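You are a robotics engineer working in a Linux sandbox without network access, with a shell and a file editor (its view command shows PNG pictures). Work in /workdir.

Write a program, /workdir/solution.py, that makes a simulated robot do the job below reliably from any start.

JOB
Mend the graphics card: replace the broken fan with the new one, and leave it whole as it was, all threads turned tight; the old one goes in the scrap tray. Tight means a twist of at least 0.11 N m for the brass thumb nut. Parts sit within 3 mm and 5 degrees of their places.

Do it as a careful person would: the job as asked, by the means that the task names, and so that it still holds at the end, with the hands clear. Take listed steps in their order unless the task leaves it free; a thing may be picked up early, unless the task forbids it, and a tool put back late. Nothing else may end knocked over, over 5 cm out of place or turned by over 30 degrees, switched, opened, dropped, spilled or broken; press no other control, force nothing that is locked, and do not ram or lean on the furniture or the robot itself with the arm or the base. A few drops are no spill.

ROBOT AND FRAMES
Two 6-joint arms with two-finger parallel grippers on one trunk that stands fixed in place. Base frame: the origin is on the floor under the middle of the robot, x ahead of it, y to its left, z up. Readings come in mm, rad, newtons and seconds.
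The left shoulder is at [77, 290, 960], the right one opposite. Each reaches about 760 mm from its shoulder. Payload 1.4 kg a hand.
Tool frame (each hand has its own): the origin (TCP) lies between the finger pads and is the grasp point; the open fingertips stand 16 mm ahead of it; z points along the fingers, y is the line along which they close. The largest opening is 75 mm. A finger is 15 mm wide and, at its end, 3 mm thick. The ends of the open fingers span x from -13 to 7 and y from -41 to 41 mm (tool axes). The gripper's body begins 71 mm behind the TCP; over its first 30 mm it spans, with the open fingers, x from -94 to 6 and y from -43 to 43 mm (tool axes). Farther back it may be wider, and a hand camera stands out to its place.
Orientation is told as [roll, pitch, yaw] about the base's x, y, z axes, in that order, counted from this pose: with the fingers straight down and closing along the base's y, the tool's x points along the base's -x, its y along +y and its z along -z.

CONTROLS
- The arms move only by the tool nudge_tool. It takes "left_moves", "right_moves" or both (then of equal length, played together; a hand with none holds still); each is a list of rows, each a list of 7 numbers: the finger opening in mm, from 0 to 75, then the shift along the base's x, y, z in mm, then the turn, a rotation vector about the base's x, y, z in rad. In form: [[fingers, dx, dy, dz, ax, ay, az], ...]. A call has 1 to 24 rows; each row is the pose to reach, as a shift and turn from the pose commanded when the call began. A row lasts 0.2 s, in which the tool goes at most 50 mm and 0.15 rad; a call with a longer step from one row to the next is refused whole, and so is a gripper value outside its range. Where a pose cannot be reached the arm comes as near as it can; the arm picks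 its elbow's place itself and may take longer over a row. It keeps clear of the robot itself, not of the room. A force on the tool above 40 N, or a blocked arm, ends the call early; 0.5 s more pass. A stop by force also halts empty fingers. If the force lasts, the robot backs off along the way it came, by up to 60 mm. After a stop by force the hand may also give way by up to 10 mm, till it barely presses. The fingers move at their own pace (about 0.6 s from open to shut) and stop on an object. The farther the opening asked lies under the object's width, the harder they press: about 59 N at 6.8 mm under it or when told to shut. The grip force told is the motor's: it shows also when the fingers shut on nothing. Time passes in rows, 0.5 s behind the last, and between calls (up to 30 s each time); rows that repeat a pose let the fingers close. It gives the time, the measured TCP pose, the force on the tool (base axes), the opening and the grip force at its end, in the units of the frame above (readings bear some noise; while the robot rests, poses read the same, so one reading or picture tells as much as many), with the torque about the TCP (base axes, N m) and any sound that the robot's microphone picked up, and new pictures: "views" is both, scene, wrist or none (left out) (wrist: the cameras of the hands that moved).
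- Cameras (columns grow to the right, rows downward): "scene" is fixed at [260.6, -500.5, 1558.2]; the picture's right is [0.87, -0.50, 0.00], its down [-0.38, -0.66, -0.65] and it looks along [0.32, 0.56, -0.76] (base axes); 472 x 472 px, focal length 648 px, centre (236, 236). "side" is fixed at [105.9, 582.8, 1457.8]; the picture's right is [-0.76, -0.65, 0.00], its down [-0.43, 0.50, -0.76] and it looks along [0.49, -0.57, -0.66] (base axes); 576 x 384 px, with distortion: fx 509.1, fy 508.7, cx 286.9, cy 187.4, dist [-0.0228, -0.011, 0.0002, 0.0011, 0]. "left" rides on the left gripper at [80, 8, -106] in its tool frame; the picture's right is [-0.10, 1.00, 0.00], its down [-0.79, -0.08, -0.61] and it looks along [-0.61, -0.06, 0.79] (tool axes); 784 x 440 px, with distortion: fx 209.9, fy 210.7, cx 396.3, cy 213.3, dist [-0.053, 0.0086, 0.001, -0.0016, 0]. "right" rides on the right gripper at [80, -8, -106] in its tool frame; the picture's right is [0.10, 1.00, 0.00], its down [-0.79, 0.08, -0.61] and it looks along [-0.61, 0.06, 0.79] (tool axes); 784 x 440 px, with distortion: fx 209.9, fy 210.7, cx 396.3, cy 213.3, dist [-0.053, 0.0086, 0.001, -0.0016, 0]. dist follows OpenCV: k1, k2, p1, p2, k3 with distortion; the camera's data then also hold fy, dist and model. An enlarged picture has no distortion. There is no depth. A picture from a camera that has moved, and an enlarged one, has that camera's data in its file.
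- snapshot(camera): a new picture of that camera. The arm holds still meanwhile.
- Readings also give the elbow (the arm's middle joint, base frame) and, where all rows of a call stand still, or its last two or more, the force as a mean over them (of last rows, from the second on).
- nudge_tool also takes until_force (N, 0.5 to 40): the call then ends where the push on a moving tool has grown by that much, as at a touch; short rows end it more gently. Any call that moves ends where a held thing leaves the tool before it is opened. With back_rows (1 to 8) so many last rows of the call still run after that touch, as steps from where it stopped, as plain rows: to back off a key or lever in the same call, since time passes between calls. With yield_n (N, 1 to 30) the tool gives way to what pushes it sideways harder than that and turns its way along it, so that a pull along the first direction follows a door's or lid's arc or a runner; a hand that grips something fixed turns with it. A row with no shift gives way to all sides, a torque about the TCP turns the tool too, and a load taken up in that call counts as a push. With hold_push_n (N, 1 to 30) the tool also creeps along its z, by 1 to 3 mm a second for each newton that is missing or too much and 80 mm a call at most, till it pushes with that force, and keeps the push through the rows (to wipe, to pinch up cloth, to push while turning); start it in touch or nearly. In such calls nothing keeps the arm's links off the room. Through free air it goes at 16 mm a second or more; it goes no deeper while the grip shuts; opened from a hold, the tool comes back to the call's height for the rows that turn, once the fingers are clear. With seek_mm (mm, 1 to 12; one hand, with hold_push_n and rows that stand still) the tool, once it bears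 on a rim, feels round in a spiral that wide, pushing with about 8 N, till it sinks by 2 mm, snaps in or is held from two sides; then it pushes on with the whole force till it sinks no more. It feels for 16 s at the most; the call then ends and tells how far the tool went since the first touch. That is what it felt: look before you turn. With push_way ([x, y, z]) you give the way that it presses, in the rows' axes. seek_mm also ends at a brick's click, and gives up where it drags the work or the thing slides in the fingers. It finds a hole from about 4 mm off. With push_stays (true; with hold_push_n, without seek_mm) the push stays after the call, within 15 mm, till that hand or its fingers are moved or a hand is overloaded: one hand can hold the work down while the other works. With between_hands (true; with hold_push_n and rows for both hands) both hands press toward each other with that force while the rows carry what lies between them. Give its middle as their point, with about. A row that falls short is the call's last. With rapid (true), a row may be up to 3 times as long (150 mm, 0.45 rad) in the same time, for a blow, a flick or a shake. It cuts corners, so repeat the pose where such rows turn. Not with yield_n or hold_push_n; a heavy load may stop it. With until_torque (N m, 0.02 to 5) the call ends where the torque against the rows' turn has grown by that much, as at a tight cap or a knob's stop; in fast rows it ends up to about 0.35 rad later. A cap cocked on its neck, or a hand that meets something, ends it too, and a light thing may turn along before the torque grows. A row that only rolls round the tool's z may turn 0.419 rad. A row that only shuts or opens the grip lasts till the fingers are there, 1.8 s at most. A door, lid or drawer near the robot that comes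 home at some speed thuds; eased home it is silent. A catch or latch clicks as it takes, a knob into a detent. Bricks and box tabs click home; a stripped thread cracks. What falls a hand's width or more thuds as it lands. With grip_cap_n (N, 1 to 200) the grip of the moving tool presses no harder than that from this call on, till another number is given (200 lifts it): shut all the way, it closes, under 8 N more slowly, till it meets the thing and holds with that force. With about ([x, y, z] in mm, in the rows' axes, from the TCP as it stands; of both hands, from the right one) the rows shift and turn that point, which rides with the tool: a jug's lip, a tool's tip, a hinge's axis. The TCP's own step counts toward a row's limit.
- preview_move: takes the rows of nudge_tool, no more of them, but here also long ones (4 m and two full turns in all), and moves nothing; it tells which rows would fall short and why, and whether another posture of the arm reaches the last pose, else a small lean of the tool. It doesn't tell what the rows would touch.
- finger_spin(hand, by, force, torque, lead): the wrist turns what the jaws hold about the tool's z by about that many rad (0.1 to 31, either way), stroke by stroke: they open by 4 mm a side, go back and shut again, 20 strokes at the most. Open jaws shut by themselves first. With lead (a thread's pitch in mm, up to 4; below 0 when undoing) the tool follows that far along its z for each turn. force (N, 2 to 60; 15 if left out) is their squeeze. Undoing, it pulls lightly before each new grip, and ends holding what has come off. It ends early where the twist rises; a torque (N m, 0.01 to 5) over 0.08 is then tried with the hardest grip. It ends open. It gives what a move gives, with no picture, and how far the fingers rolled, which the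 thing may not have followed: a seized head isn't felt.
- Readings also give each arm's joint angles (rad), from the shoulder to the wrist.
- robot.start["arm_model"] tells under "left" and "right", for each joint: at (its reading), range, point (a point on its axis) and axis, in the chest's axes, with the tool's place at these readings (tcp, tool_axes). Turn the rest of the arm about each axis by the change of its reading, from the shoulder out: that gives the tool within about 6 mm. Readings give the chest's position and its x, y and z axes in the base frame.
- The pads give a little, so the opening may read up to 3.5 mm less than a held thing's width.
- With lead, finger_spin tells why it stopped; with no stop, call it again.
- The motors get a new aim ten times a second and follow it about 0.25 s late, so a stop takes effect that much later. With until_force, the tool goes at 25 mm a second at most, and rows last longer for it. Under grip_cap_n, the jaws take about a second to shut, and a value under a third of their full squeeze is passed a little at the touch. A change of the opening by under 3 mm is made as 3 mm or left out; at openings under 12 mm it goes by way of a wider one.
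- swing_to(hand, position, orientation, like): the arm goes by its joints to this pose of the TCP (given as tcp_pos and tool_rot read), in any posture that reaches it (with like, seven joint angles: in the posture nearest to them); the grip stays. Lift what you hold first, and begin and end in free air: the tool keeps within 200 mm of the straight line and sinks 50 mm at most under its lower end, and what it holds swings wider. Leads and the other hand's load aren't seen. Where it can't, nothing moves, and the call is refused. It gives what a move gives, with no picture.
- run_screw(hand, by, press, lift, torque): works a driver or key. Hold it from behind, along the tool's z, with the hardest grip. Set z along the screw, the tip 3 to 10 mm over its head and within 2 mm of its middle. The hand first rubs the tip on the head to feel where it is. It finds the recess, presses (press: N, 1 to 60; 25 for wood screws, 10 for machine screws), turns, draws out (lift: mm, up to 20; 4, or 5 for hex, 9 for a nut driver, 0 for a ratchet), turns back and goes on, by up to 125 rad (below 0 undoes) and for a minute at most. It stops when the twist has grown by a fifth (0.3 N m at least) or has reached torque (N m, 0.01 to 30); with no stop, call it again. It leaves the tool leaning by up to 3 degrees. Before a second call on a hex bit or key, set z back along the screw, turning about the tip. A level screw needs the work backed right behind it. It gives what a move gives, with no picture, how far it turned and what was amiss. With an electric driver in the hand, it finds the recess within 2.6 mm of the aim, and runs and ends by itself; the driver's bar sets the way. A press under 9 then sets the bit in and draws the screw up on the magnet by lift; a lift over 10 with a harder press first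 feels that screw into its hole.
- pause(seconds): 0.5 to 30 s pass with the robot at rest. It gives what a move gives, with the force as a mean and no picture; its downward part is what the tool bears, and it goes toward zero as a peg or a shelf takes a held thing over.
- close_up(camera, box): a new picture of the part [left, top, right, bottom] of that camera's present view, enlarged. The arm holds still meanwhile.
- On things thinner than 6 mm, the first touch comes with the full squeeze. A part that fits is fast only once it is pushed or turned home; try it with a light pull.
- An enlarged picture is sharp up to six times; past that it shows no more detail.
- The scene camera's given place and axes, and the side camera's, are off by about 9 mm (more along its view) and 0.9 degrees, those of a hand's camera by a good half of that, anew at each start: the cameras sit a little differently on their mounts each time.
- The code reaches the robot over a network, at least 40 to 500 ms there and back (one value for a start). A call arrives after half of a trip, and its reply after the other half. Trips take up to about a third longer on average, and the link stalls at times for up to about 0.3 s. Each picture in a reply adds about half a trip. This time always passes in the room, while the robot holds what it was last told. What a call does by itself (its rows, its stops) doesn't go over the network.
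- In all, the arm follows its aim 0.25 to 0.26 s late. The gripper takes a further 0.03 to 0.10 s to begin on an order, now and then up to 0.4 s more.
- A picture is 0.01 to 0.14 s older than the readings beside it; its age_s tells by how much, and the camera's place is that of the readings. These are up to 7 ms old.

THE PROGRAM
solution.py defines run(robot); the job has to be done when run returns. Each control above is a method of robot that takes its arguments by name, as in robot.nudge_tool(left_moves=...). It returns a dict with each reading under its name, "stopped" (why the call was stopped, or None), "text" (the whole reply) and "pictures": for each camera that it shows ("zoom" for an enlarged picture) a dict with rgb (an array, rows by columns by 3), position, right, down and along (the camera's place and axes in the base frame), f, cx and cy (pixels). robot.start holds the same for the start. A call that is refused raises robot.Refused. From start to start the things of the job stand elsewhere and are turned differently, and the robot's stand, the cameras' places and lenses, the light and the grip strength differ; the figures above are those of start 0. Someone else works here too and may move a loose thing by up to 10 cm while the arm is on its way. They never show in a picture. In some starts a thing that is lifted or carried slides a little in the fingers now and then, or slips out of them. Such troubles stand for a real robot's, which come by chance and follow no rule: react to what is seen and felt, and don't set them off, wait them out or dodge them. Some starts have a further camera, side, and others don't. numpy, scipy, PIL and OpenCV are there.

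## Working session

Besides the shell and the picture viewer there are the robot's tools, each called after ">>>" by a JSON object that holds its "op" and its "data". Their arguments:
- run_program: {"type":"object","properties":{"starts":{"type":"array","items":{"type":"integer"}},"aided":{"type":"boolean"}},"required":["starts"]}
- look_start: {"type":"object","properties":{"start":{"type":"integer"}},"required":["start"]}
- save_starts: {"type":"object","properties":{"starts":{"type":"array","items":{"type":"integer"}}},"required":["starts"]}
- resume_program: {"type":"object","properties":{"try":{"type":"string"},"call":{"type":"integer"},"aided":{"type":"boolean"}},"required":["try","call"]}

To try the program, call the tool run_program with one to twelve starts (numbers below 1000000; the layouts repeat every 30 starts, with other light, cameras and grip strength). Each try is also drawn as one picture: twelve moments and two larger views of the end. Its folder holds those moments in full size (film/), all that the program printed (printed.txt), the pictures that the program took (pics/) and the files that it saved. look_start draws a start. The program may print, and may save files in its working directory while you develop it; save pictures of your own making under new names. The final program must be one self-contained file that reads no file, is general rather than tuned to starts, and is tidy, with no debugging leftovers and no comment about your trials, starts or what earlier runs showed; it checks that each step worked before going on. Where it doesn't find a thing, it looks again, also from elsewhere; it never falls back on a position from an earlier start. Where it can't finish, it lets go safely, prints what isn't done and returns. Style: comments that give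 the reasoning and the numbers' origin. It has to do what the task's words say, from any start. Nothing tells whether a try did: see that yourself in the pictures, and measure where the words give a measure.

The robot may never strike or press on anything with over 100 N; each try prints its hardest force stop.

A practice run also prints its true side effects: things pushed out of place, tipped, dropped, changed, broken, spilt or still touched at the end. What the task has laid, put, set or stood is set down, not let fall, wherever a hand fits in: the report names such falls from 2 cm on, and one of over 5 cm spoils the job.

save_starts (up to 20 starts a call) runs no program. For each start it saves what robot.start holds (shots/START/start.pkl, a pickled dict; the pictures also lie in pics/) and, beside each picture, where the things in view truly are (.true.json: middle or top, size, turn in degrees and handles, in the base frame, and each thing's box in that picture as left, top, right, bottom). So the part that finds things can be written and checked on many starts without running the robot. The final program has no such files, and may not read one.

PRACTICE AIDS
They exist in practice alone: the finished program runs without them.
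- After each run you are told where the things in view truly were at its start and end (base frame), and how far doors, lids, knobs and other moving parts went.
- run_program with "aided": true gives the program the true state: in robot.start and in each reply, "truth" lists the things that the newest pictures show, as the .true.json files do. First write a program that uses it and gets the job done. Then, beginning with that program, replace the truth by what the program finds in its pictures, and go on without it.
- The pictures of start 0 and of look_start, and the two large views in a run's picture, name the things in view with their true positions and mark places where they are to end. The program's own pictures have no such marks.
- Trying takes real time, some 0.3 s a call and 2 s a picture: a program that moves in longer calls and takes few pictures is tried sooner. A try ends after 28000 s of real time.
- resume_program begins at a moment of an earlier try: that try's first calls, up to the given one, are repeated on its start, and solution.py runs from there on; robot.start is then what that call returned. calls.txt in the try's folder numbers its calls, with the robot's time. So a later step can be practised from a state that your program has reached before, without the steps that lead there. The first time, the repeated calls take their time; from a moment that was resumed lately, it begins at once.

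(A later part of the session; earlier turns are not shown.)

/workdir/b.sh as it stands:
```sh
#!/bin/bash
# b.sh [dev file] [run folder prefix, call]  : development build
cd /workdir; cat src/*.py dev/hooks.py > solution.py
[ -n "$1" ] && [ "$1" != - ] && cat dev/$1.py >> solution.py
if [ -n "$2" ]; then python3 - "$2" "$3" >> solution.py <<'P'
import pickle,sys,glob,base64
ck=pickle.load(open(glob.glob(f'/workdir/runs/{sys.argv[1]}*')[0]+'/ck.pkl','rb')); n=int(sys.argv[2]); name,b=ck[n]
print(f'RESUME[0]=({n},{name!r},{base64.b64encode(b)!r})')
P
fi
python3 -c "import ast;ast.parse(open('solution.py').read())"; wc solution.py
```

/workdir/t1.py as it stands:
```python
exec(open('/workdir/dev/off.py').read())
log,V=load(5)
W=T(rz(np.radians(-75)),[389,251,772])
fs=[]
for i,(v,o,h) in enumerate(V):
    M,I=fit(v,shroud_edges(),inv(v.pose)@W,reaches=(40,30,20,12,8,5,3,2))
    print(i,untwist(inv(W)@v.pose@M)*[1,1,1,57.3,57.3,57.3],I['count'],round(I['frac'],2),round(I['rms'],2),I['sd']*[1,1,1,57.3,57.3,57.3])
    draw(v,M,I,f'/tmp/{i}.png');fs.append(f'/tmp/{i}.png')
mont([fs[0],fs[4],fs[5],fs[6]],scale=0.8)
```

```bash
cd /workdir && cat src/50_job.py dev/hooks.py dev/t0.py dev/t1.py dev/o2.py; ls runs | tail -8
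```

```text
# ---------------------------------------------------------------- the job

STROKE = 4.0  # the wrist's roll allows 4.2 rad about a vertical axis


class Repair(Bench):
    """The steps of the repair. Each can be begun again after a trouble."""

    def __init__(self, robot):
        super().__init__(robot)
        self.home = None  # where the card lay, if it had to be moved

    def survey(self):
        wanted = [self.card, self.card.new_fan, self.tray]
        self.park_both()
        for arm in self.arms:
            if not arm.camera.calibrate():
                self.travel(arm, self.viewpoints(arm)[3])
                if not arm.camera.calibrate():
                    raise Trouble(f"the {arm.side} camera does not show the fingers")
        for thing in wanted:
            thing.missing = thing.pose is None
        for arm in self.arms[::-1]:
            for viewpoint in self.viewpoints(arm)[:2]:
                self.look_round(arm, viewpoint, wanted)
        self.find(wanted)

    # ---- the card's place

    def workable(self, pose):
        """Whether the left hand can turn all round both studs of a card that lies here. The nuts
        need the hand upright, and that reaches only about 470 mm from the arm's foot."""
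        arm, others = self.left, self.lying(self.card)
        hand = np.concatenate(hand_points(Nut.opening))
        for nut in self.card.nuts:
            poses = [self.over_nut(nut, roll, pose) for roll in np.linspace(-STROKE / 2, STROKE / 2, 7)]
            if not 0.5 < arm.chain.stretch(poses[3]) < 0.96:
                return False
            if self.ground.headroom(np.concatenate([apply(p, hand) for p in poses]), others, CLEARANCE) < 5:
                return False
        return True

    def bring_card_near(self):
        card, arm = self.card, self.left
        if not self.workable(card.pose):
            yaws = yaw_of(card.pose) + np.array([0, -20, 20, -45, 45]) * DEG
            spots = self.spots(card, card.pose[:3, 3], yaws)
            # 15 mm more than it takes allows for where the card comes to lie.
            goals = [spot for spot in spots if self.workable(spot) and self.workable(at(15) @ spot)][:12]
            arm, goal = self.fetch(card, goals, self.arms)
            self.home = level(card.pose, goal[2, 3]) if self.home is None else self.home
            self.set_down(arm, goal)
        # Views of the card from widely different postures calibrate the arm for the fine work.
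        for x, z, roll in ((0, 100, 0), (-50, 60, -1.5), (50, 60, 1.5)):
            place = card.pose @ at(x, 0, z)
            self.travel(self.left, at(*place[:3, 3], self.left.chain.bearing(place[:3, 3]) + roll) @ DOWN)
            self.locate(self.left, card)

    def put_card_back(self):
        if self.home is not None:
            self.set_down(*self.fetch(self.card, [self.home], self.arms))

    # ---- parts on the card

    def look_on_card(self, part):
        """See the card and a part over it in one picture, so that the arm's errors drop out.
        Gives the part's pose."""
        arm, card = self.left, self.card
        pose = arm.pose @ part.in_hand if arm.held else part.pose
        view = arm.camera.close_up(np.r_[apply(card.pose, card.body(5)), apply(pose, part.body(5))])
        if arm.held:
            seen = arm.pose @ part.in_hand if self.look_in_hand(arm, view) else None
        else:
            fit = self.match(view, part, [pose], 7.5)
            seen = view.pose @ fit.pose if fit else None
        if seen is not None:
            view = view.without(part.covers(view, inv(view.pose) @ seen))
            fit = self.match(view, card, [card.pose @ at(yaw=turn) for turn in (0, -0.05, 0.05)], 7.5)
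            if fit:
                card.put(view.pose @ fit.pose)
                return seen
        self.locate(arm, card, stray=4)
        raise Trouble(f"the {part.name} is not seen clearly on the card")

    def seats(self, part):
        """The poses in which a part fits the card. The shroud goes on the way it came off."""
        ways = 1 if part is self.card.shroud else part.ways
        return [part.seat @ at(yaw=2 * np.pi * way / ways) for way in range(ways)]

    def lower_onto_pins(self, part, depth):
        """Fetch a part and lower it over its pins, till it stands depth above its seat."""
        arm, card = self.left, self.card
        _, goal = self.fetch(part, [card.pose @ seat for seat in self.seats(part)], [arm], LEANS[:1])
        seat, taken = inv(card.pose) @ goal, part.in_hand
        # The pins' chamfers catch about 1.3 mm; the heading may use 0.4 mm of that at the ends.
        slack = (0.4, 1.0, 0.8 * DEG, min(0.1, 0.4 / part.high[0]) if part.period else 0.1)

        def above(z, shift=0):
            return at(*(shift * arm.pose[:2, 0])) @ card.pose @ seat @ at(z=z) @ inv(part.in_hand)

        self.travel(arm, above(part.clear + 16))
        self.look_on_card(part)
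        arm.move(above(part.clear + 8))
        for shift in (0, 0, 0.9, -0.9):  # the camera is least sure along its line of sight
            for z in (8, 2, 2, 2):
                self.look_on_card(part)
                slid = untwist(inv(taken) @ part.in_hand)
                if np.linalg.norm(slid[3:5]) > 6 * DEG or (not part.period and np.linalg.norm(slid[:3]) > 2):
                    raise Trouble(f"the {part.name} has slid in the fingers")
                tip = apply(part.in_hand, (0, 0, -part.height))
                if not arm.settle(above(part.clear + z, shift), slack if z < 8 else FINE, tip) and z < 8:
                    break
            arm.move(above(depth - 4, shift), 1.0)
            if (inv(card.pose @ seat) @ arm.pose @ part.in_hand)[2, 3] < depth + 2:
                return
            arm.move(at(z=8) @ arm.pose, 2)
        raise Trouble(f"the {part.name} does not go onto its pins")

    def fit(self, part):
        arm, card = self.left, self.card
        self.lower_onto_pins(part, 0)
        self.let_go(arm)
        arm.move(at(z=28) @ arm.pose, 5)
        part.fitted = True
        try:
            seen = self.look_on_card(part)
            off = min((untwist(inv(card.pose @ seat) @ seen) for seat in self.seats(part)), key=lambda d: abs(d[5]))
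            if np.linalg.norm(off[:3]) > 2 or np.linalg.norm(off[3:]) > 3 * DEG:
                part.put(seen)
                raise Trouble(f"the {part.name} does not sit right")
        except Trouble:
            part.fitted = False
            raise

    def take_off(self, part):
        arm = self.left
        if part.fitted and isinstance(part, Nut):
            self.unscrew(part)
        elif part.fitted or self.card.distance(apply(part.pose, part.underside())).min() < 5:
            self.fetch(part, [part.pose], [arm], LEANS[:1])
        if arm.held:
            self.put_aside(arm)

    def scrap_old_fan(self):
        fan, tray = self.card.old_fan, self.tray

        def middle(yaw):
            return at(*apply(tray.pose, (0, 0, tray.floor + fan.height)), yaw)

        arm, goal = self.fetch(fan, [middle(yaw) for yaw in np.arange(12) * 30 * DEG], self.arms)
        self.travel(arm, at(z=40) @ goal @ inv(fan.in_hand))
        self.locate(arm, tray)
        self.set_down(arm, middle(yaw_of(goal)))
        self.locate(arm, fan)
        if tray.distance(apply(fan.pose, fan.body(3))).max() > 0:
            raise Trouble("the broken fan is not inside the tray")

    # ---- the nuts

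    def over_nut(self, nut, roll, card_pose=None):
        """The tool's pose on a nut on its stud, turned so far from the arm's bearing."""
        top = (self.card.pose if card_pose is None else card_pose) @ nut.seat @ at(z=nut.rise)
        return top @ nut.grip(self.left.chain.bearing(top[:3, 3]) + roll - yaw_of(top), 0)

    def measure_rise(self, nut):
        """Where the line of sight to the nut's middle passes its stud tells how high it stands."""
        nut.pose = self.card.pose @ nut.seat @ at(z=nut.rise)
        seen = self.look_on_card(nut)
        to_seat = inv(self.card.pose @ nut.seat @ at(*nut.middle))
        eye, middle = apply(to_seat, [self.left.camera.pose[:3, 3], apply(seen, nut.middle)])
        ray = middle - eye
        nut.rise = eye[2] - ray[2] * (eye[:2] @ ray[:2]) / (ray[:2] @ ray[:2])

    def begin_stroke(self, nut, roll):
        """Bring the open fingers round the nut at this roll, and see how high the nut stands."""
        arm, goal = self.left, self.over_nut(nut, roll)
        if np.linalg.norm(gap_between(goal, arm.pose)[:3]) < 10:
            # The fingertips are only 6 mm over the shroud, so they swing back 5 mm higher.
            rolls = np.linspace(arm.chain.roll(arm.pose), roll, 13)
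            back = [at(z=5) @ self.over_nut(nut, r) for r in rolls]
            arm.follow(back + [at(z=2) @ goal, goal], nut.opening, rapid=True)
        else:
            self.travel(arm, at(z=30) @ goal, nut.opening)
            self.locate(arm, self.card)
            arm.settle(at(z=30) @ self.over_nut(nut, roll), ROUGH)
            arm.move(self.over_nut(nut, roll), 5)
        self.measure_rise(nut)
        arm.settle(self.over_nut(nut, roll), (1.2, 1.5, 1.2 * DEG, 3 * DEG))

    def turn_nut(self, nut, angle, pace, press=0.0, **options):
        """Shut the fingers and turn about the stud, following the thread; pace is rad a row."""
        arm, stud = self.left, self.card.pose @ nut.seat
        climb, grasp = angle * nut.pitch / (2 * np.pi), inv(stud) @ arm.pose
        shares = np.linspace(0, 1, int(abs(angle) / pace) + 2)[1:]
        poses = [stud @ at(z=s * climb - press, yaw=s * angle) @ grasp for s in shares]
        stopped = arm.follow(poses, 0, rapid=pace > 0.14, **options)
        if not self.grips(arm, nut):
            raise Trouble(f"the fingers are not on the {nut.name}")
        nut.rise = np.clip(nut.rise + climb, 0, nut.thread)
        return stopped

    def unscrew(self, nut):
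        arm = self.left
        for _ in range(16):  # the thread takes ten strokes
            self.begin_stroke(nut, -STROKE / 2)
            self.turn_nut(nut, STROKE, 0.23)
            if nut.rise > nut.thread - 0.5:
                # A light pull: a nut that is still on its thread does not follow.
                held = arm.pose
                arm.move(at(z=5) @ held, 1.5)
                if arm.pose[2, 3] - held[2, 3] > 2:
                    nut.put(arm.pose @ inv(held) @ self.card.pose @ nut.seat @ at(z=nut.rise))
                    self.hold(arm, nut)
                    arm.move(at(z=12) @ arm.pose, 3)
                    return
                arm.move(held, 2.5)
        raise Trouble(f"the {nut.name} does not come off")

    def screw_on(self, nut):
        arm = self.left
        if not nut.fitted:
            self.lower_onto_pins(nut, nut.thread)
            self.let_go(arm)
            nut.fitted, nut.rise = True, nut.thread
        for _ in range(18):
            self.begin_stroke(nut, STROKE / 2)
            if nut.rise > 0.9:
                self.turn_nut(nut, -STROKE, 0.23, press=1.5)
            elif self.turn_nut(nut, -STROKE, 0.07, until_torque=0.12):
                self.tighten(nut)
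                arm.move(at(z=30) @ arm.pose, 5, nut.opening)
                return
        raise Trouble(f"the {nut.name} does not come tight")

    def tighten(self, nut):
        pass

    # ---- all of it

    def steps(self):
        card = self.card
        return [("find the card, the new fan and the tray", self.survey),
                ("bring the card within reach", self.bring_card_near),
                *((f"take off the {part.name}", functools.partial(self.take_off, part))
                  for part in (*card.nuts, card.shroud)),
                ("put the broken fan in the scrap tray", self.scrap_old_fan),
                *((f"fit the {part.name}", functools.partial(self.fit, part))
                  for part in (card.new_fan, card.shroud)),
                *((f"screw on the {nut.name}", functools.partial(self.screw_on, nut)) for nut in card.nuts),
                ("put the card back", self.put_card_back),
                ("take the hands clear", self.park_both)]

    def attempt(self, name, step):
        for tries in range(6):
            try:
                if tries:
                    self.recover()
                step()
                return True
            except Trouble as why:
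                print(f"Trying to {name}: {why}.")
        return False

    def give_up(self):
        """Put down what is held and take the hands clear, as far as that can be done."""
        for thing in self.things:
            thing.missing = False
        self.attempt("let go", lambda: (self.recover(), self.park_both()))


def run(robot):
    repair = Repair(robot)
    steps = repair.steps()
    for done, (name, step) in enumerate(steps):
        if not repair.attempt(name, step):
            repair.give_up()
            print("Not done:", "; ".join(name for name, _ in steps[done:]))
            return
    print("The fan is replaced, both nuts are tight, and the broken fan is in the scrap tray.")

# ---- development hooks
import pickle, time, zlib, base64, io, traceback
LOG=[]; TRUTH={}; CK={}; BASE=[0]; VERB=1
np.set_printoptions(suppress=True,linewidth=200,precision=2)
def show(six): return (np.array(six)*[1,1,1,57.3,57.3,57.3]).round(1)
def now(): return LOG and next((l[2]['time_s'] for l in LOG[::-1] if 'time_s' in l[2]),0)
def P(*a): print(f'[{BASE[0]+len(LOG)} {now()}]',*a,file=TRACE,flush=True)
TRACE=open('trace.txt','w')
_call=Link.call
def _logged(self,name,**kw):
    t0=time.time(); o=_call(self,name,**kw); kw['real']=(t0,time.time())
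    slim=dict(o); slim['pictures']={n:{k:v for k,v in p.items() if k!='rgb'} for n,p in (o.get('pictures') or {}).items()}
    LOG.append((name,kw,slim))
    for t in o.get('truth') or []:
        if 'centre' in t: TRUTH.setdefault(t['name'],{})[BASE[0]+len(LOG)]=TRUTH.get(t['name'],{}).get(BASE[0]+len(LOG),[])+[t]
    ex=[l for l in o['text'].split('\n') if name!='close_up' and name!='snapshot' and not l.startswith(('left_','right_','chest','time'))]
    if o.get('stopped') or ex: P('   reply',o.get('stopped'),ex)
    return o
Link.call=_logged
def truth(thing):
    n={'card':'fan shroud' if JOB[0].card.shroud.fitted else 'graphics card','shroud':'fan shroud'}.get(thing.name,'brass thumb nut' if isinstance(thing,Nut) else thing.name)
    d=TRUTH.get(n); 
    if not d: return ''
    k=max(d); return f'truth@{k} '+' '.join(str([*[int(x) for x in t['centre']],int(t['yaw']),t['tilt']]) for t in d[k])
def pshow(p): return np.r_[p[:3,3],yaw_of(p)/DEG,tilt_of(p)/DEG].round(1)
_view=HandCamera.view
def _view2(self,reply):
    v=_view(self,reply); LOG[-1][1].update(pose=v.pose,X=self.seat,gap=self.arm.gap,tool=self.arm.pose,fits=[]); v.log=LOG[-1][1]; return v
HandCamera.view=_view2
_search=search
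def search(view,model,guesses,spread,span,step,keep=3):
    t=time.time(); f=_search(view,model,guesses,spread,span,step,keep); th=model.__self__
    ok=th.recognised(f); mid=guesses[len(guesses)//2] if len(guesses)>5 else guesses[0]
    P(f'     fit {th.name[-12:]} span {span} n {f.count}/{f.shown.sum()} {f.share:.2f}','' if ok else 'FAIL',show(untwist(inv(mid)@f.pose)),f'{time.time()-t:.1f}s')
    if hasattr(view,'log'): view.log['fits'].append(dict(name=th.name,pose=f.pose,guess=mid,edges=f.edges.points,agreed=f.agreed,shown=f.shown,ok=ok,fitted=[p.fitted for p in JOB[0].card.parts]))
    return f
def wrap_(cls,name,before=None,after=None):
    f=getattr(cls,name)
    def g(self,*a,**k):
        if before: before(self,*a,**k)
        r=f(self,*a,**k)
        if after: after(self,r,*a,**k)
        return r
    setattr(cls,name,g)
def state(a): return f"F {a.reading('contact_force')} T {a.reading('wrist_torque')} gap {a.gap} lead {np.degrees(a.lead).round(1)}"
wrap_(HandCamera,'calibrate',after=lambda s,r:P('  hand-eye',s.name,r,show(untwist(inv(s.seat_as_told)@s.seat))))
wrap_(Bench,'scan',after=lambda s,r,c,v,t:P('  scan',c.name,t.name,r,pshow(t.pose) if r else '',truth(t)))
wrap_(Bench,'note',after=lambda s,r,a,t,f:P('   saw',t.name,pshow(t.pose),'learnt' if a.landmark is t else '',truth(t)))
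wrap_(Bench,'pick',before=lambda s,a,t,g:P('  pick',a.side,t.name,'lean',round(tilt_of(g@DOWN)/DEG),'roll',round(a.chain.roll(t.pose@g),2),'stretch',round(a.chain.stretch(t.pose@g),3),'strain',round(s.strain(a,t.pose@g,t))),after=lambda s,r,a,t,g:P('  picked',pshow(a.pose@t.in_hand),state(a)))
wrap_(Bench,'set_down',before=lambda s,a,g:P('  set_down',a.side,a.held.name,pshow(g)))
wrap_(Bench,'let_go',before=lambda s,a:P('  let_go',pshow(a.pose@a.held.in_hand),state(a)))
wrap_(Bench,'travel',after=lambda s,r,a,g,o=None:P('   travelled',a.side,g[:3,3].round(),'miss',show(gap_between(g,a.pose))))
wrap_(Arm,'settle',after=lambda s,r,g,sl,p=(0,0,0),**k:P('   settle',r,show(gap_between(g@at(*p),s.pose@at(*p)))))
wrap_(Repair,'measure_rise',after=lambda s,r,n:P('   rise',round(n.rise,2),'card',pshow(s.card.pose),truth(n)))
wrap_(Repair,'turn_nut',after=lambda s,r,*a,**k:P('   turned',r,a[1:],'roll',round(s.left.chain.roll(s.left.pose),2),state(s.left)))
wrap_(Repair,'look_on_card',after=lambda s,r,p:P('   on card',p.name[-12:],show(untwist(inv(s.card.pose@p.seat)@r)),truth(p)))
JOB=[None]
class _P(pickle.Pickler):
    def persistent_id(self,o):
        if isinstance(o,type) and globals().get(o.__name__) is o: return ('class',o.__name__)
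        if o is JOB[0].left.link.robot: return ('robot',0)
        if isinstance(o,np.ndarray) and o.shape[:2] in((440,784),(443,784),(472,472),(384,576)): return ('none',0)
def checkpoint(name):
    b=io.BytesIO(); _P(b).dump(JOB[0]); CK[BASE[0]+len(LOG)]=(name,zlib.compress(b.getvalue())); P('CHECKPOINT',name)
def restore(text,robot):
    class U(pickle.Unpickler):
        def persistent_load(self,p): return {'class':lambda:globals()[p[1]],'robot':lambda:robot,'none':lambda:None}[p[0]]()
    return U(io.BytesIO(zlib.decompress(base64.b64decode(text)))).load()
def save(): pickle.dump(LOG,open('log.pkl','wb')); pickle.dump(CK,open('ck.pkl','wb'))
_attempt=Repair.attempt; SKIP=[None]; STOP=[None]; _print=print
class Enough(BaseException): pass
def _attempt2(self,name,step):
    if SKIP[0] and SKIP[0]!=name: return True
    SKIP[0]=None; checkpoint(name)
    if STOP[0] and STOP[0] in name: raise Enough()
    def traced():
        try: step()
        except Trouble as w: P('TROUBLE',w); raise
    return _attempt(self,name,traced)
Repair.attempt=_attempt2
_init=Repair.__init__; RESUME=[None]
def _init2(self,robot):
    if RESUME[0]:
        BASE[0],SKIP[0],text=RESUME[0]; self.__dict__.update(restore(text,robot).__dict__); self.left.link.readings=robot.start if 'left_tcp_pos' in robot.start else self.left.link.readings
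    else: _init(self,robot)
    JOB[0]=self
Repair.__init__=_init2
_run=run
def run(robot):
    t=time.time()
    try: _run(robot)
    except Enough: pass
    except Exception: traceback.print_exc(file=TRACE); print(traceback.format_exc()[-900:])
    finally: save(); print('calls',len(LOG),'sim',now(),'real',round(time.time()-t))
STOP[0]='take off'
def _tighten(self,nut):
    arm=self.left; P('  tighten',state(arm)); y0=yaw_of(self.card.pose)
    for k in range(8):
        try: self.look_on_card(nut)
        except Trouble as w: P(w)
        P('   card turned',round((yaw_of(self.card.pose)-y0)/DEG,2),'q7',round(arm.q[5]/DEG,2),state(arm))
        if abs(yaw_of(self.card.pose)-y0)>6*DEG: break
        arm.send([(0,arm.q,arm.lead+np.array([0,0,0,0,0,-1.0*DEG]))]*3)
Repair.tighten=_tighten
import pickle,sys,glob,time,numpy as np
exec(''.join(open(f).read() for f in sorted(glob.glob('/workdir/src/*.py'))))
np.set_printoptions(suppress=True,linewidth=190,precision=2)
def load(run):
    import glob
    return pickle.load(open(glob.glob(f'/workdir/runs/{run}*')[0]+'/log.pkl','rb'))
def rp(o,side):
    r,p,y=o[side+'_tool_rot']; return frame(rot([0,0,y])@rot([0,p,0])@rot([r,0,0]),o[side+'_tcp_pos'])@DOWN
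def exact(L,side='left'):
    st=L[0][2]; ch=Chain(st['arm_model'][side],st['chest position']); C=rp(st,side); out=[]
    rq=lambda o:ch.inverse(rp(o,side),np.array(o[side+'_joint angles'])[Chain.JOINTS])[0]
    q=rq(st); c=q
    for i,(n,k,o) in enumerate(L):
        if n!='nudge_tool' or side+'_moves' not in k: continue
        r=k[side+'_moves'][-1]; C=frame(rot(r[4:])@C[:3,:3],C[:3,3]+r[1:4]); q1=rq(o)
        if o['stopped']: C=rp(o,side)
        c1=ch.inverse(C,q1)[0]; out.append(dict(i=i,n=len(k[side+'_moves']),q0=q,q1=q1,c0=c,c1=c1,o=o,k=k)); q,c=q1,c1
    return ch,out
from PIL import Image, ImageDraw
def view(L,i,hide=True):
    n,k,o=L[i]; v=View(list(o['pictures'].values())[0]); v.pose=k['pose']
    if hide: v=v.without(np.max([v.area(apply(inv(k['X']),o)) for o in finger_outlines(k['gap'])],0))
    v.k=k; v.truth=o.get('truth'); return v
def ortho(v,T,z,ur,vr,s=6,grid=10,gain=1.5):
    """T: thing->camera"""
    u,w=np.meshgrid(np.arange(ur[0],ur[1],1/s),np.arange(vr[1],vr[0],-1/s))
    P=apply(T,np.stack([u,w,0*u+z],-1)); im=cv2.remap(v.rgb,v.project(P).astype(np.float32),None,cv2.INTER_CUBIC)
    im=Image.fromarray((255*np.clip(im/255*gain,0,1)**.8).astype(np.uint8)); d=ImageDraw.Draw(im)
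    for x in range(int(np.ceil(ur[0]/grid))*grid,ur[1],grid):
        d.text(((x-ur[0])*s-6,0),str(x),fill=(255,255,0))
        for y in range(int(np.ceil(vr[0]/grid))*grid,vr[1],grid):
            px,py=(x-ur[0])*s,(vr[1]-y)*s; d.line([px-2,py,px+2,py],fill=(255,0,255)); d.line([px,py-2,px,py+2],fill=(255,0,255))
    for y in range(int(np.ceil(vr[0]/grid))*grid,vr[1],grid): d.text((0,(vr[1]-y)*s-5),str(y),fill=(255,255,0))
    return im
def overlay(v,fits,gain=1.4,scale=1):
    im=Image.fromarray((255*np.clip(v.rgb/255*gain,0,1)**.8).astype(np.uint8))
    if scale!=1: im=im.resize((int(im.width*scale),int(im.height*scale)),Image.LANCZOS)
    d=ImageDraw.Draw(im)
    for f in fits:
        sp=(v.project(apply(f.pose,f.edges.points))+.5)*scale-.5
        for p,a,s in zip(sp,f.agreed,f.shown):
            if s: d.ellipse([p[0]-1,p[1]-1,p[0]+1,p[1]+1],fill=(0,255,0) if a else (255,0,0))
    return im
def sheet(ims,cols,out='/workdir/m.png',scale=1):
    if scale!=1: ims=[i.resize((int(i.width*scale),int(i.height*scale)),Image.LANCZOS) for i in ims]
    w=max(i.width for i in ims);h=max(i.height for i in ims); S=Image.new('RGB',(w*cols,h*-(-len(ims)//cols)))
    for k,i in enumerate(ims): S.paste(i,((k%cols)*w,(k//cols)*h))
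    S.save(out)
def show(six): return (np.array(six)*[1,1,1,57.3,57.3,57.3]).round(2)
from scipy.optimize import least_squares
def bundle(views,poses,model,p,free,reaches=(5,3,2,2),fixpose=False,spread=(20,20,20,.1,.1,.1)):
    """model(p,eye,k)->Edges ; point count must not depend on p"""
    p=dict(p)
    for reach in reaches:
        data=[]
        for k,(v,T) in enumerate(zip(views,poses)):
            eye=inv(T)[:3,3]; n,f,g,s=match_edges(v,model(p,eye,k).moved(T),reach); data.append((eye,n,f,g))
        def res(x):
            q=dict(p); q.update({a:p[a]+x[i] for i,a in enumerate(free)}); r=[x[:len(free)]*.02]
            for k,(v,T,(eye,n,f,g)) in enumerate(zip(views,poses,data)):
                d=x[len(free)+6*k:][:6]; r.append(d/np.array(spread)*.3)
                r.append(np.sum((v.project(apply(T@twist(d),model(q,eye,k).points))-f)*n,1)[g])
            return np.concatenate(r)
        s=least_squares(res,np.zeros(len(free)+6*len(views)),loss='cauchy',f_scale=max(.4,reach/5),x_scale=np.r_[[1]*len(free),[1,1,1,.01,.01,.01]*len(views)],max_nfev=12)
        p.update({a:p[a]+s.x[i] for i,a in enumerate(free)}); poses=[T@twist(s.x[len(free)+6*k:][:6]) for k,T in enumerate(poses)]
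    sd=np.sqrt(np.diag(np.linalg.inv(s.jac.T@s.jac)))*.4
    print('median res',np.median(abs(s.fun)).round(2),{a:f'{p[a]:.2f}~{sd[i]:.2f}' for i,a in enumerate(free)}); return p,poses
def seg(a,b,darker,colour,n):
    a,b=np.array(a,float),np.array(b,float); return Edges(a+np.outer((np.arange(n)+.5)/n,b-a),(b-a)/np.linalg.norm(b-a),darker,colour)
015_start50
015_start53
015_start57
015_start59
016_start10
016_start14
016_start35
016_start9
```

```bash
cd /workdir && cut -c1-190 runs/016_start35/trace.txt; cat runs/016_start35/printed.txt
```

```text
[0 []] CHECKPOINT find the card, the new fan and the tray
[1 3.5]    reply None ["left joints allow a turn about the tool's z of: [1.571, -2.793]"]
[1 3.5]    travelled left [270. 360. 950.] miss [-0.8  2.1 -1.2  0.6  0.7 -0.1]
[2 7.7]    reply None ["right joints allow a turn about the tool's z of: [2.793, -1.571]"]
[2 7.7]    travelled right [ 270. -360.  950.] miss [ 0.7  2.4  0.2  0.7 -0.2  0.1]
[3 7.7]   hand-eye left True [ 5.   1.6 -1.4  0.2 -0.7  0.1]
[4 7.7]   hand-eye right True [-4.  -5.4 -6.5  0.5  0.3 -0.1]
[5 12.1]    reply None ["right joints allow a turn about the tool's z of: [2.793, -1.396]"]
[5 12.1]    travelled right [ 350. -300. 1000.] miss [ 0.2  0.1 -3.9  0.2  0.8 -0. ]
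[7 12.1]      fit card span 20.0 n 73/310 0.24 FAIL [  5.7  41.  -24.5   0.2  -3.3  69.6] 0.6s
[8 12.1]      fit card span 20.0 n 112/464 0.24 FAIL [ -82.5  -46.5   11.    -3.3    4.8 -137.8] 0.6s
[9 12.1]      fit card span 20.0 n 128/450 0.28 FAIL [-10.9  14.4  -3.8   5.8   3.1  42. ] 0.5s
[9 12.1]   scan right card False  truth@9 [552, 142, 763, -131, 0]
[10 12.1]      fit new fan span 20.0 n 160/176 0.91  [ 43.2  27.4 -44.4  -1.3   1.8 -12.4] 0.3s
[10 12.1]   scan right new fan True [ 531.8 -215.5  750.   -12.     0. ] truth@10 [525, -223, 745, 167, 0]
[11 12.1]      fit scrap tray span 35.0 n 122/122 1.00  [ -0.3  -0.6  -4.3  -0.    0.1 -89. ] 0.5s
[11 12.1]   scan right scrap tray True [ 677.7 -139.5  766.   -89.     0. ] truth@11 [670, -150, 753, -90, 0]
[12 20.2]    reply None ["right joints allow a turn about the tool's z of: [2.793, -1.571]"]
[12 20.2]    travelled right [ 270. -360.  950.] miss [ 1.7  0.1  2.1  0.  -0.9  0.2]
[14 20.2]      fit card span 20.0 n 78/341 0.23 FAIL [ 14.3   6.4 -15.3  -1.1   1.  -14.1] 0.6s
[14 20.2]   scan right card False  truth@14 [552, 142, 763, -131, 0]
[15 23.6]    reply None ["right joints allow a turn about the tool's z of: [2.793, -1.571]"]
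[15 23.6]    travelled right [ 270. -360.  950.] miss [-0.3 -0.2 -1.7 -0.   0.6 -0.1]
[16 27.0]    reply None ["left joints allow a turn about the tool's z of: [1.396, -2.793]"]
[16 27.0]    travelled left [ 350.  300. 1000.] miss [ 0.6 -0.6 -4.1 -0.1  1.   0.1]
[18 27.0]      fit card span 20.0 n 67/327 0.20 FAIL [ 22.  -29.8 -25.1   4.9  -0.9  65.1] 0.5s
[19 27.0]      fit card span 20.0 n 323/365 0.88  [ -41.2  -11.7   -3.6   -1.     0.6 -132.1] 0.5s
[19 27.0]   scan left card True [ 553.9  134.1  772.  -132.4    0. ] truth@19 [552, 142, 763, -131, 0]
[20 32.6]    reply None ["left joints allow a turn about the tool's z of: [1.571, -2.793]"]
[20 32.6]    travelled left [270. 360. 950.] miss [ 1.9 -0.5  1.  -0.2 -0.7 -0. ]
[21 32.6] CHECKPOINT bring the card within reach
[21 32.6]   pick left card lean 22 roll 1.17 stretch 0.937 strain 35
[22 40.3]    reply None ["left joints allow a turn about the tool's z of: [0.524, -0.698]"]
[22 40.3]    travelled left [549. 129. 835.] miss [ 0.8  2.1 -0.4 -0.1 -0.2  0.1]
[23 40.3]      fit card span 7.5 n 381/413 0.92  [-4.6 -5.3 -1.7 -0.3 -1.7  0.3] 0.1s
[23 40.3]    saw card [ 558.2  144.1  772.2 -130.7    0.2] learnt truth@23 [552, 142, 763, -131, 0]
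[24 42.9]    reply None ["left joints allow a turn about the tool's z of: [3.316, -0.873]"]
[25 42.9]      fit card span 7.5 n 380/412 0.92  [ 0.4 -1.2 -0.7 -0.2  0.2  0. ] 0.1s
[25 42.9]    saw card [ 556.   139.7  771.8 -131.2    0.1] learnt truth@25 [552, 142, 763, -131, 0]
[25 42.9]    settle 0 [-0.   0.  -2.1  0.5 -0.1 -0. ]
[26 45.8]    reply None ["left joints allow a turn about the tool's z of: [3.316, -0.873]"]
[27 45.8]      fit card span 7.5 n 329/404 0.81  [ 0.1  1.8 -0.1  0.2  0.1  0. ] 0.1s
[27 45.8]    saw card [ 556.6  138.3  771.8 -131.3    0.1] learnt truth@27 [552, 142, 763, -131, 0]
[28 47.2]    reply None ["left joints allow a turn about the tool's z of: [3.316, -0.873]"]
[29 48.4]    reply None ["left joints allow a turn about the tool's z of: [3.316, -0.873]"]
[29 48.4]    settle 2 [ 0.6  0.1  0.3  0.4 -0.   0.1]
[30 50.4]    reply None ["left joints allow a turn about the tool's z of: [3.316, -0.873]"]
[31 53.4]    reply None ["left joints allow a turn about the tool's z of: [3.316, -0.873]"]
[31 53.4]   picked [ 547.   141.7  777.  -131.3    2.4] F [-1.0, 1.1, -7.9] T [-0.06, -0.12, 0.01] gap 58.4 lead [ 0.2 -2.8 -2.2  1.3  0.3 -0.1]
[31 53.4]   set_down left card [475.  340.  772.  -87.4   0. ]
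[32 57.5]    reply None ["left joints allow a turn about the tool's z of: [3.84, -0.349]"]
[32 57.5]    travelled left [475. 332. 805.] miss [11.8 -1.5 16.7  0.2 -2.6 -0.4]
[33 57.5]      fit card span 4.5 n 280/323 0.87  [-0.5 -0.5  0.9  0.5  0.1 -0.2] 0.0s
[34 60.8]    reply None ["left joints allow a turn about the tool's z of: [3.84, -0.349]"]
[34 60.8]   let_go [465.7 339.8 771.5 -87.3   1.9] F [-1.5, 0.5, 6.8] T [-0.25, -0.21, 0.05] gap 58.4 lead [ 0.4  1.8  0.6 -3.5  0.7  0.7]
[35 62.4]    reply None ["left joints allow a turn about the tool's z of: [3.84, -0.349]"]
[36 64.5]    reply None ["left joints allow a turn about the tool's z of: [3.84, -0.349]"]
[37 69.2]    reply None ["left joints allow a turn about the tool's z of: [2.094, -2.094]"]
[37 69.2]    travelled left [466. 340. 872.] miss [ 0.8  1.  -0.4  0.3 -0.1  0.3]
[38 69.2]      fit card span 7.5 n 323/359 0.90  [ 0.7 -2.3 -0.7 -0.4  0.2  0.3] 0.1s
[38 69.2]    saw card [463.3 339.1 771.5 -87.    0.3] learnt truth@38 [458, 341, 763, -86, 0]
[39 73.4]    reply None ["left joints allow a turn about the tool's z of: [0.524, -3.665]"]
[39 73.4]    travelled left [461. 389. 832.] miss [ 1.5 -1.3  0.8 -0.5 -0.3  0. ]
[40 73.4]      fit card span 7.5 n 381/436 0.87  [-0.6  0.1  1.2  0.2  0.3  0.1] 0.1s
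[40 73.4]    saw card [463.4 339.2 772.5 -87.    0.3] learnt truth@40 [458, 341, 763, -86, 0]
[41 79.4]    reply None ["left joints allow a turn about the tool's z of: [3.491, -0.524]"]
[42 80.8]    reply None ["left joints allow a turn about the tool's z of: [3.491, -0.524]"]
[42 80.8]    travelled left [466. 289. 832.] miss [-0.   2.4  0.4  0.4 -0.1  0.1]
[43 80.8]      fit card span 7.5 n 371/430 0.86  [-0.2  1.3 -0.4  0.8 -0.2 -0.3] 0.1s
[43 80.8]    saw card [463.2 339.  772.1 -87.    0.5] learnt truth@43 [458, 341, 763, -86, 0]
[43 80.8] CHECKPOINT take off the thumb nut at the card's end
calls 43 sim 80.8 real 98
```

```bash
cd /workdir && sed -i "s/not l.startswith(('left_','right_','chest','time'))/not l.startswith(('left_','right_','chest','time','left joints allow','right joints allow'))/" dev/hooks.py && ./b.sh t1
```

```text
 1677  9948 81785 solution.py
```

>>> {"op": "run_program", "data": {"starts": [14,10,9,35], "aided": true}}

```text
start 14: the program ran to its end; ended at 584 s after 314 calls; force stops 0; side effects: none; picture: runs/017_start14/film.png
truly, at the start (base frame, mm): graphics card middle [384.0, 259.0, 760.0], turned -75.0 degrees; blue fan middle [381.0, 278.0, 764.0], turned -75.0 degrees; new fan middle [506.0, 125.0, 745.0], turned 113.0 degrees; fan shroud middle [389.0, 251.0, 763.0], turned -75.0 degrees; brass thumb nut middle [371.0, 316.0, 780.0], turned -75.0 degrees; brass thumb nut middle [406.0, 187.0, 780.0], turned -75.0 degrees; broken fan middle [396.0, 224.0, 764.0], turned -75.0 degrees; scrap tray top [375.0, -44.0, 744.0], turned 5.0 degrees; scrap tray middle [375.0, -44.0, 753.0], turned 5.0 degrees
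truly, at the end (base frame, mm): graphics card middle [363.0, 256.0, 760.0], turned -70.0 degrees; blue fan middle [360.0, 275.0, 764.0], turned -70.0 degrees; new fan middle [314.0, 106.0, 745.0], turned 80.0 degrees; fan shroud middle [478.0, 253.0, 749.0], turned -70.0 degrees; brass thumb nut middle [401.0, 356.0, 748.0], turned -41.0 degrees; brass thumb nut middle [389.0, 118.0, 748.0], turned -40.0 degrees; broken fan middle [373.0, -45.0, 749.0], turned -120.0 degrees; scrap tray top [375.0, -44.0, 744.0], turned 5.0 degrees; scrap tray middle [375.0, -44.0, 753.0], turned 5.0 degrees
Trying to take off the thumb nut by the bracket: the thumb nut by the bracket is not seen clearly on the card.
Trying to take off the thumb nut by the bracket: the thumb nut by the bracket is not seen clearly on the card.
Trying to fit the new fan: the new fan is not seen clearly on the card.
Trying to fit the new fan: the new fan is not seen clearly on the card.
Trying to fit the new fan: the new fan is not seen clearly on the card.
Trying to fit the new fan: the new fan is not seen clearly on the card.
Trying to fit the new fan: the new fan is not seen clearly on the card.
Trying to fit the new fan: the new fan is not seen clearly on the card.
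Not done: fit the new fan; fit the shroud; screw on the thumb nut at the card's end; screw on the thumb nut by the bracket; put the card back; take the hands clear
calls 314 sim 583.6 real 778

start 10: the program ran to its end; ended at 643 s after 322 calls; force stops 0; side effects: none; picture: runs/017_start10/film.png
truly, at the start (base frame, mm): graphics card middle [544.0, 103.0, 760.0], turned -67.0 degrees; blue fan middle [539.0, 122.0, 764.0], turned -67.0 degrees; new fan middle [365.0, -101.0, 745.0], turned 7.0 degrees; fan shroud middle [550.0, 96.0, 763.0], turned -67.0 degrees; brass thumb nut middle [523.0, 157.0, 780.0], turned -67.0 degrees; brass thumb nut middle [577.0, 34.0, 780.0], turned -67.0 degrees; broken fan middle [561.0, 70.0, 764.0], turned -67.0 degrees; scrap tray top [570.0, -150.0, 744.0], turned -90.0 degrees; scrap tray middle [570.0, -150.0, 753.0], turned -90.0 degrees
truly, at the end (base frame, mm): graphics card middle [414.0, 162.0, 760.0], turned -85.0 degrees; blue fan middle [414.0, 182.0, 764.0], turned -85.0 degrees; new fan middle [369.0, -44.0, 745.0], turned -115.0 degrees; fan shroud middle [517.0, 195.0, 749.0], turned -85.0 degrees; brass thumb nut middle [410.0, 297.0, 748.0], turned -47.0 degrees; brass thumb nut middle [397.0, 15.0, 748.0], turned -92.0 degrees; broken fan middle [571.0, -143.0, 749.0], turned -148.0 degrees; scrap tray top [567.0, -145.0, 744.0], turned -91.0 degrees; scrap tray middle [567.0, -145.0, 753.0], turned -91.0 degrees
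Trying to fit the new fan: the new fan is not where it was.
Trying to fit the new fan: the card has moved.
Trying to fit the new fan: the new fan is not seen clearly on the card.
Trying to fit the new fan: the new fan is not seen clearly on the card.
Trying to fit the new fan: the new fan is not seen clearly on the card.
Trying to fit the new fan: the new fan is not seen clearly on the card.
Not done: fit the new fan; fit the shroud; screw on the thumb nut at the card's end; screw on the thumb nut by the bracket; put the card back; take the hands clear
calls 322 sim 642.6 real 883

start 9: the program ran to its end; ended at 828 s after 447 calls; force stops 0; side effects: none; picture: runs/017_start9/film.png
truly, at the start (base frame, mm): graphics card middle [461.0, 43.0, 760.0], turned -105.0 degrees; blue fan middle [469.0, 61.0, 764.0], turned -105.0 degrees; new fan middle [300.0, 151.0, 745.0], turned -157.0 degrees; fan shroud middle [462.0, 34.0, 763.0], turned -105.0 degrees; brass thumb nut middle [480.0, 98.0, 780.0], turned -105.0 degrees; brass thumb nut middle [444.0, -31.0, 780.0], turned -105.0 degrees; broken fan middle [455.0, 7.0, 764.0], turned -105.0 degrees; scrap tray top [651.0, -56.0, 744.0], turned -45.0 degrees; leaflet middle [600.0, 364.0, 873.0], turned -38.0 degrees; scrap tray middle [651.0, -56.0, 753.0], turned -45.0 degrees
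truly, at the end (base frame, mm): graphics card middle [380.0, 79.0, 760.0], turned -105.0 degrees; blue fan middle [389.0, 97.0, 764.0], turned -105.0 degrees; new fan middle [374.0, 43.0, 764.0], turned 165.0 degrees; fan shroud middle [277.0, 101.0, 749.0], turned -105.0 degrees; brass thumb nut middle [442.0, 200.0, 748.0], turned -75.0 degrees; brass thumb nut middle [318.0, -51.0, 748.0], turned -137.0 degrees; broken fan middle [632.0, -68.0, 749.0], turned -157.0 degrees; scrap tray top [630.0, -73.0, 744.0], turned -52.0 degrees; leaflet middle [600.0, 364.0, 873.0], turned -38.0 degrees
Trying to fit the new fan: the new fan is not where it was.
Trying to fit the new fan: the new fan is not where it was.
Trying to fit the shroud: the shroud is not seen clearly on the card.
Trying to fit the shroud: the shroud is not seen clearly on the card.
Trying to fit the shroud: the shroud is not seen clearly on the card.
Trying to fit the shroud: the shroud is not seen clearly on the card.
Trying to fit the shroud: the card has moved.
Trying to fit the shroud: the card is not where it was.
Not done: fit the shroud; screw on the thumb nut at the card's end; screw on the thumb nut by the bracket; put the card back; take the hands clear
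calls 447 sim 827.4 real 1252

start 35: the program ran to its end; ended at 268 s after 130 calls; force stops 0; side effects: none; picture: runs/017_start35/film.png
truly, at the start (base frame, mm): graphics card middle [555.0, 151.0, 760.0], turned -131.0 degrees; blue fan middle [570.0, 163.0, 764.0], turned -131.0 degrees; new fan middle [525.0, -223.0, 745.0], turned 167.0 degrees; fan shroud middle [552.0, 142.0, 763.0], turned -131.0 degrees; brass thumb nut middle [595.0, 193.0, 780.0], turned -131.0 degrees; brass thumb nut middle [508.0, 91.0, 780.0], turned -131.0 degrees; broken fan middle [534.0, 121.0, 764.0], turned -131.0 degrees; scrap tray top [670.0, -150.0, 744.0], turned -90.0 degrees
truly, at the end (base frame, mm): graphics card middle [468.0, 375.0, 760.0], turned -90.0 degrees; blue fan middle [471.0, 395.0, 764.0], turned -90.0 degrees; new fan middle [525.0, -223.0, 745.0], turned 167.0 degrees; fan shroud middle [471.0, 367.0, 763.0], turned -90.0 degrees; brass thumb nut middle [470.0, 434.0, 780.0], turned -90.0 degrees; brass thumb nut middle [471.0, 300.0, 785.0], turned 133.0 degrees; broken fan middle [471.0, 339.0, 764.0], turned -90.0 degrees; scrap tray top [670.0, -150.0, 744.0], turned -90.0 degrees
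Trying to take off the thumb nut at the card's end: the thumb nut at the card's end is not seen clearly on the card.
Trying to take off the thumb nut at the card's end: the thumb nut at the card's end is not seen clearly on the card.
Trying to take off the thumb nut at the card's end: the thumb nut at the card's end is not seen clearly on the card.
Trying to take off the thumb nut at the card's end: the thumb nut at the card's end is not seen clearly on the card.
Trying to take off the thumb nut at the card's end: the thumb nut at the card's end is not seen clearly on the card.
Trying to take off the thumb nut at the card's end: the thumb nut at the card's end is not seen clearly on the card.
Not done: take off the thumb nut at the card's end; take off the thumb nut by the bracket; take off the shroud; put the broken fan in the scrap tray; fit the new fan; fit the shroud; screw on the thumb nut at the card's end; screw on the thumb nut by the bracket; put the card back; take the hands clear
calls 130 sim 268.2 real 288
```

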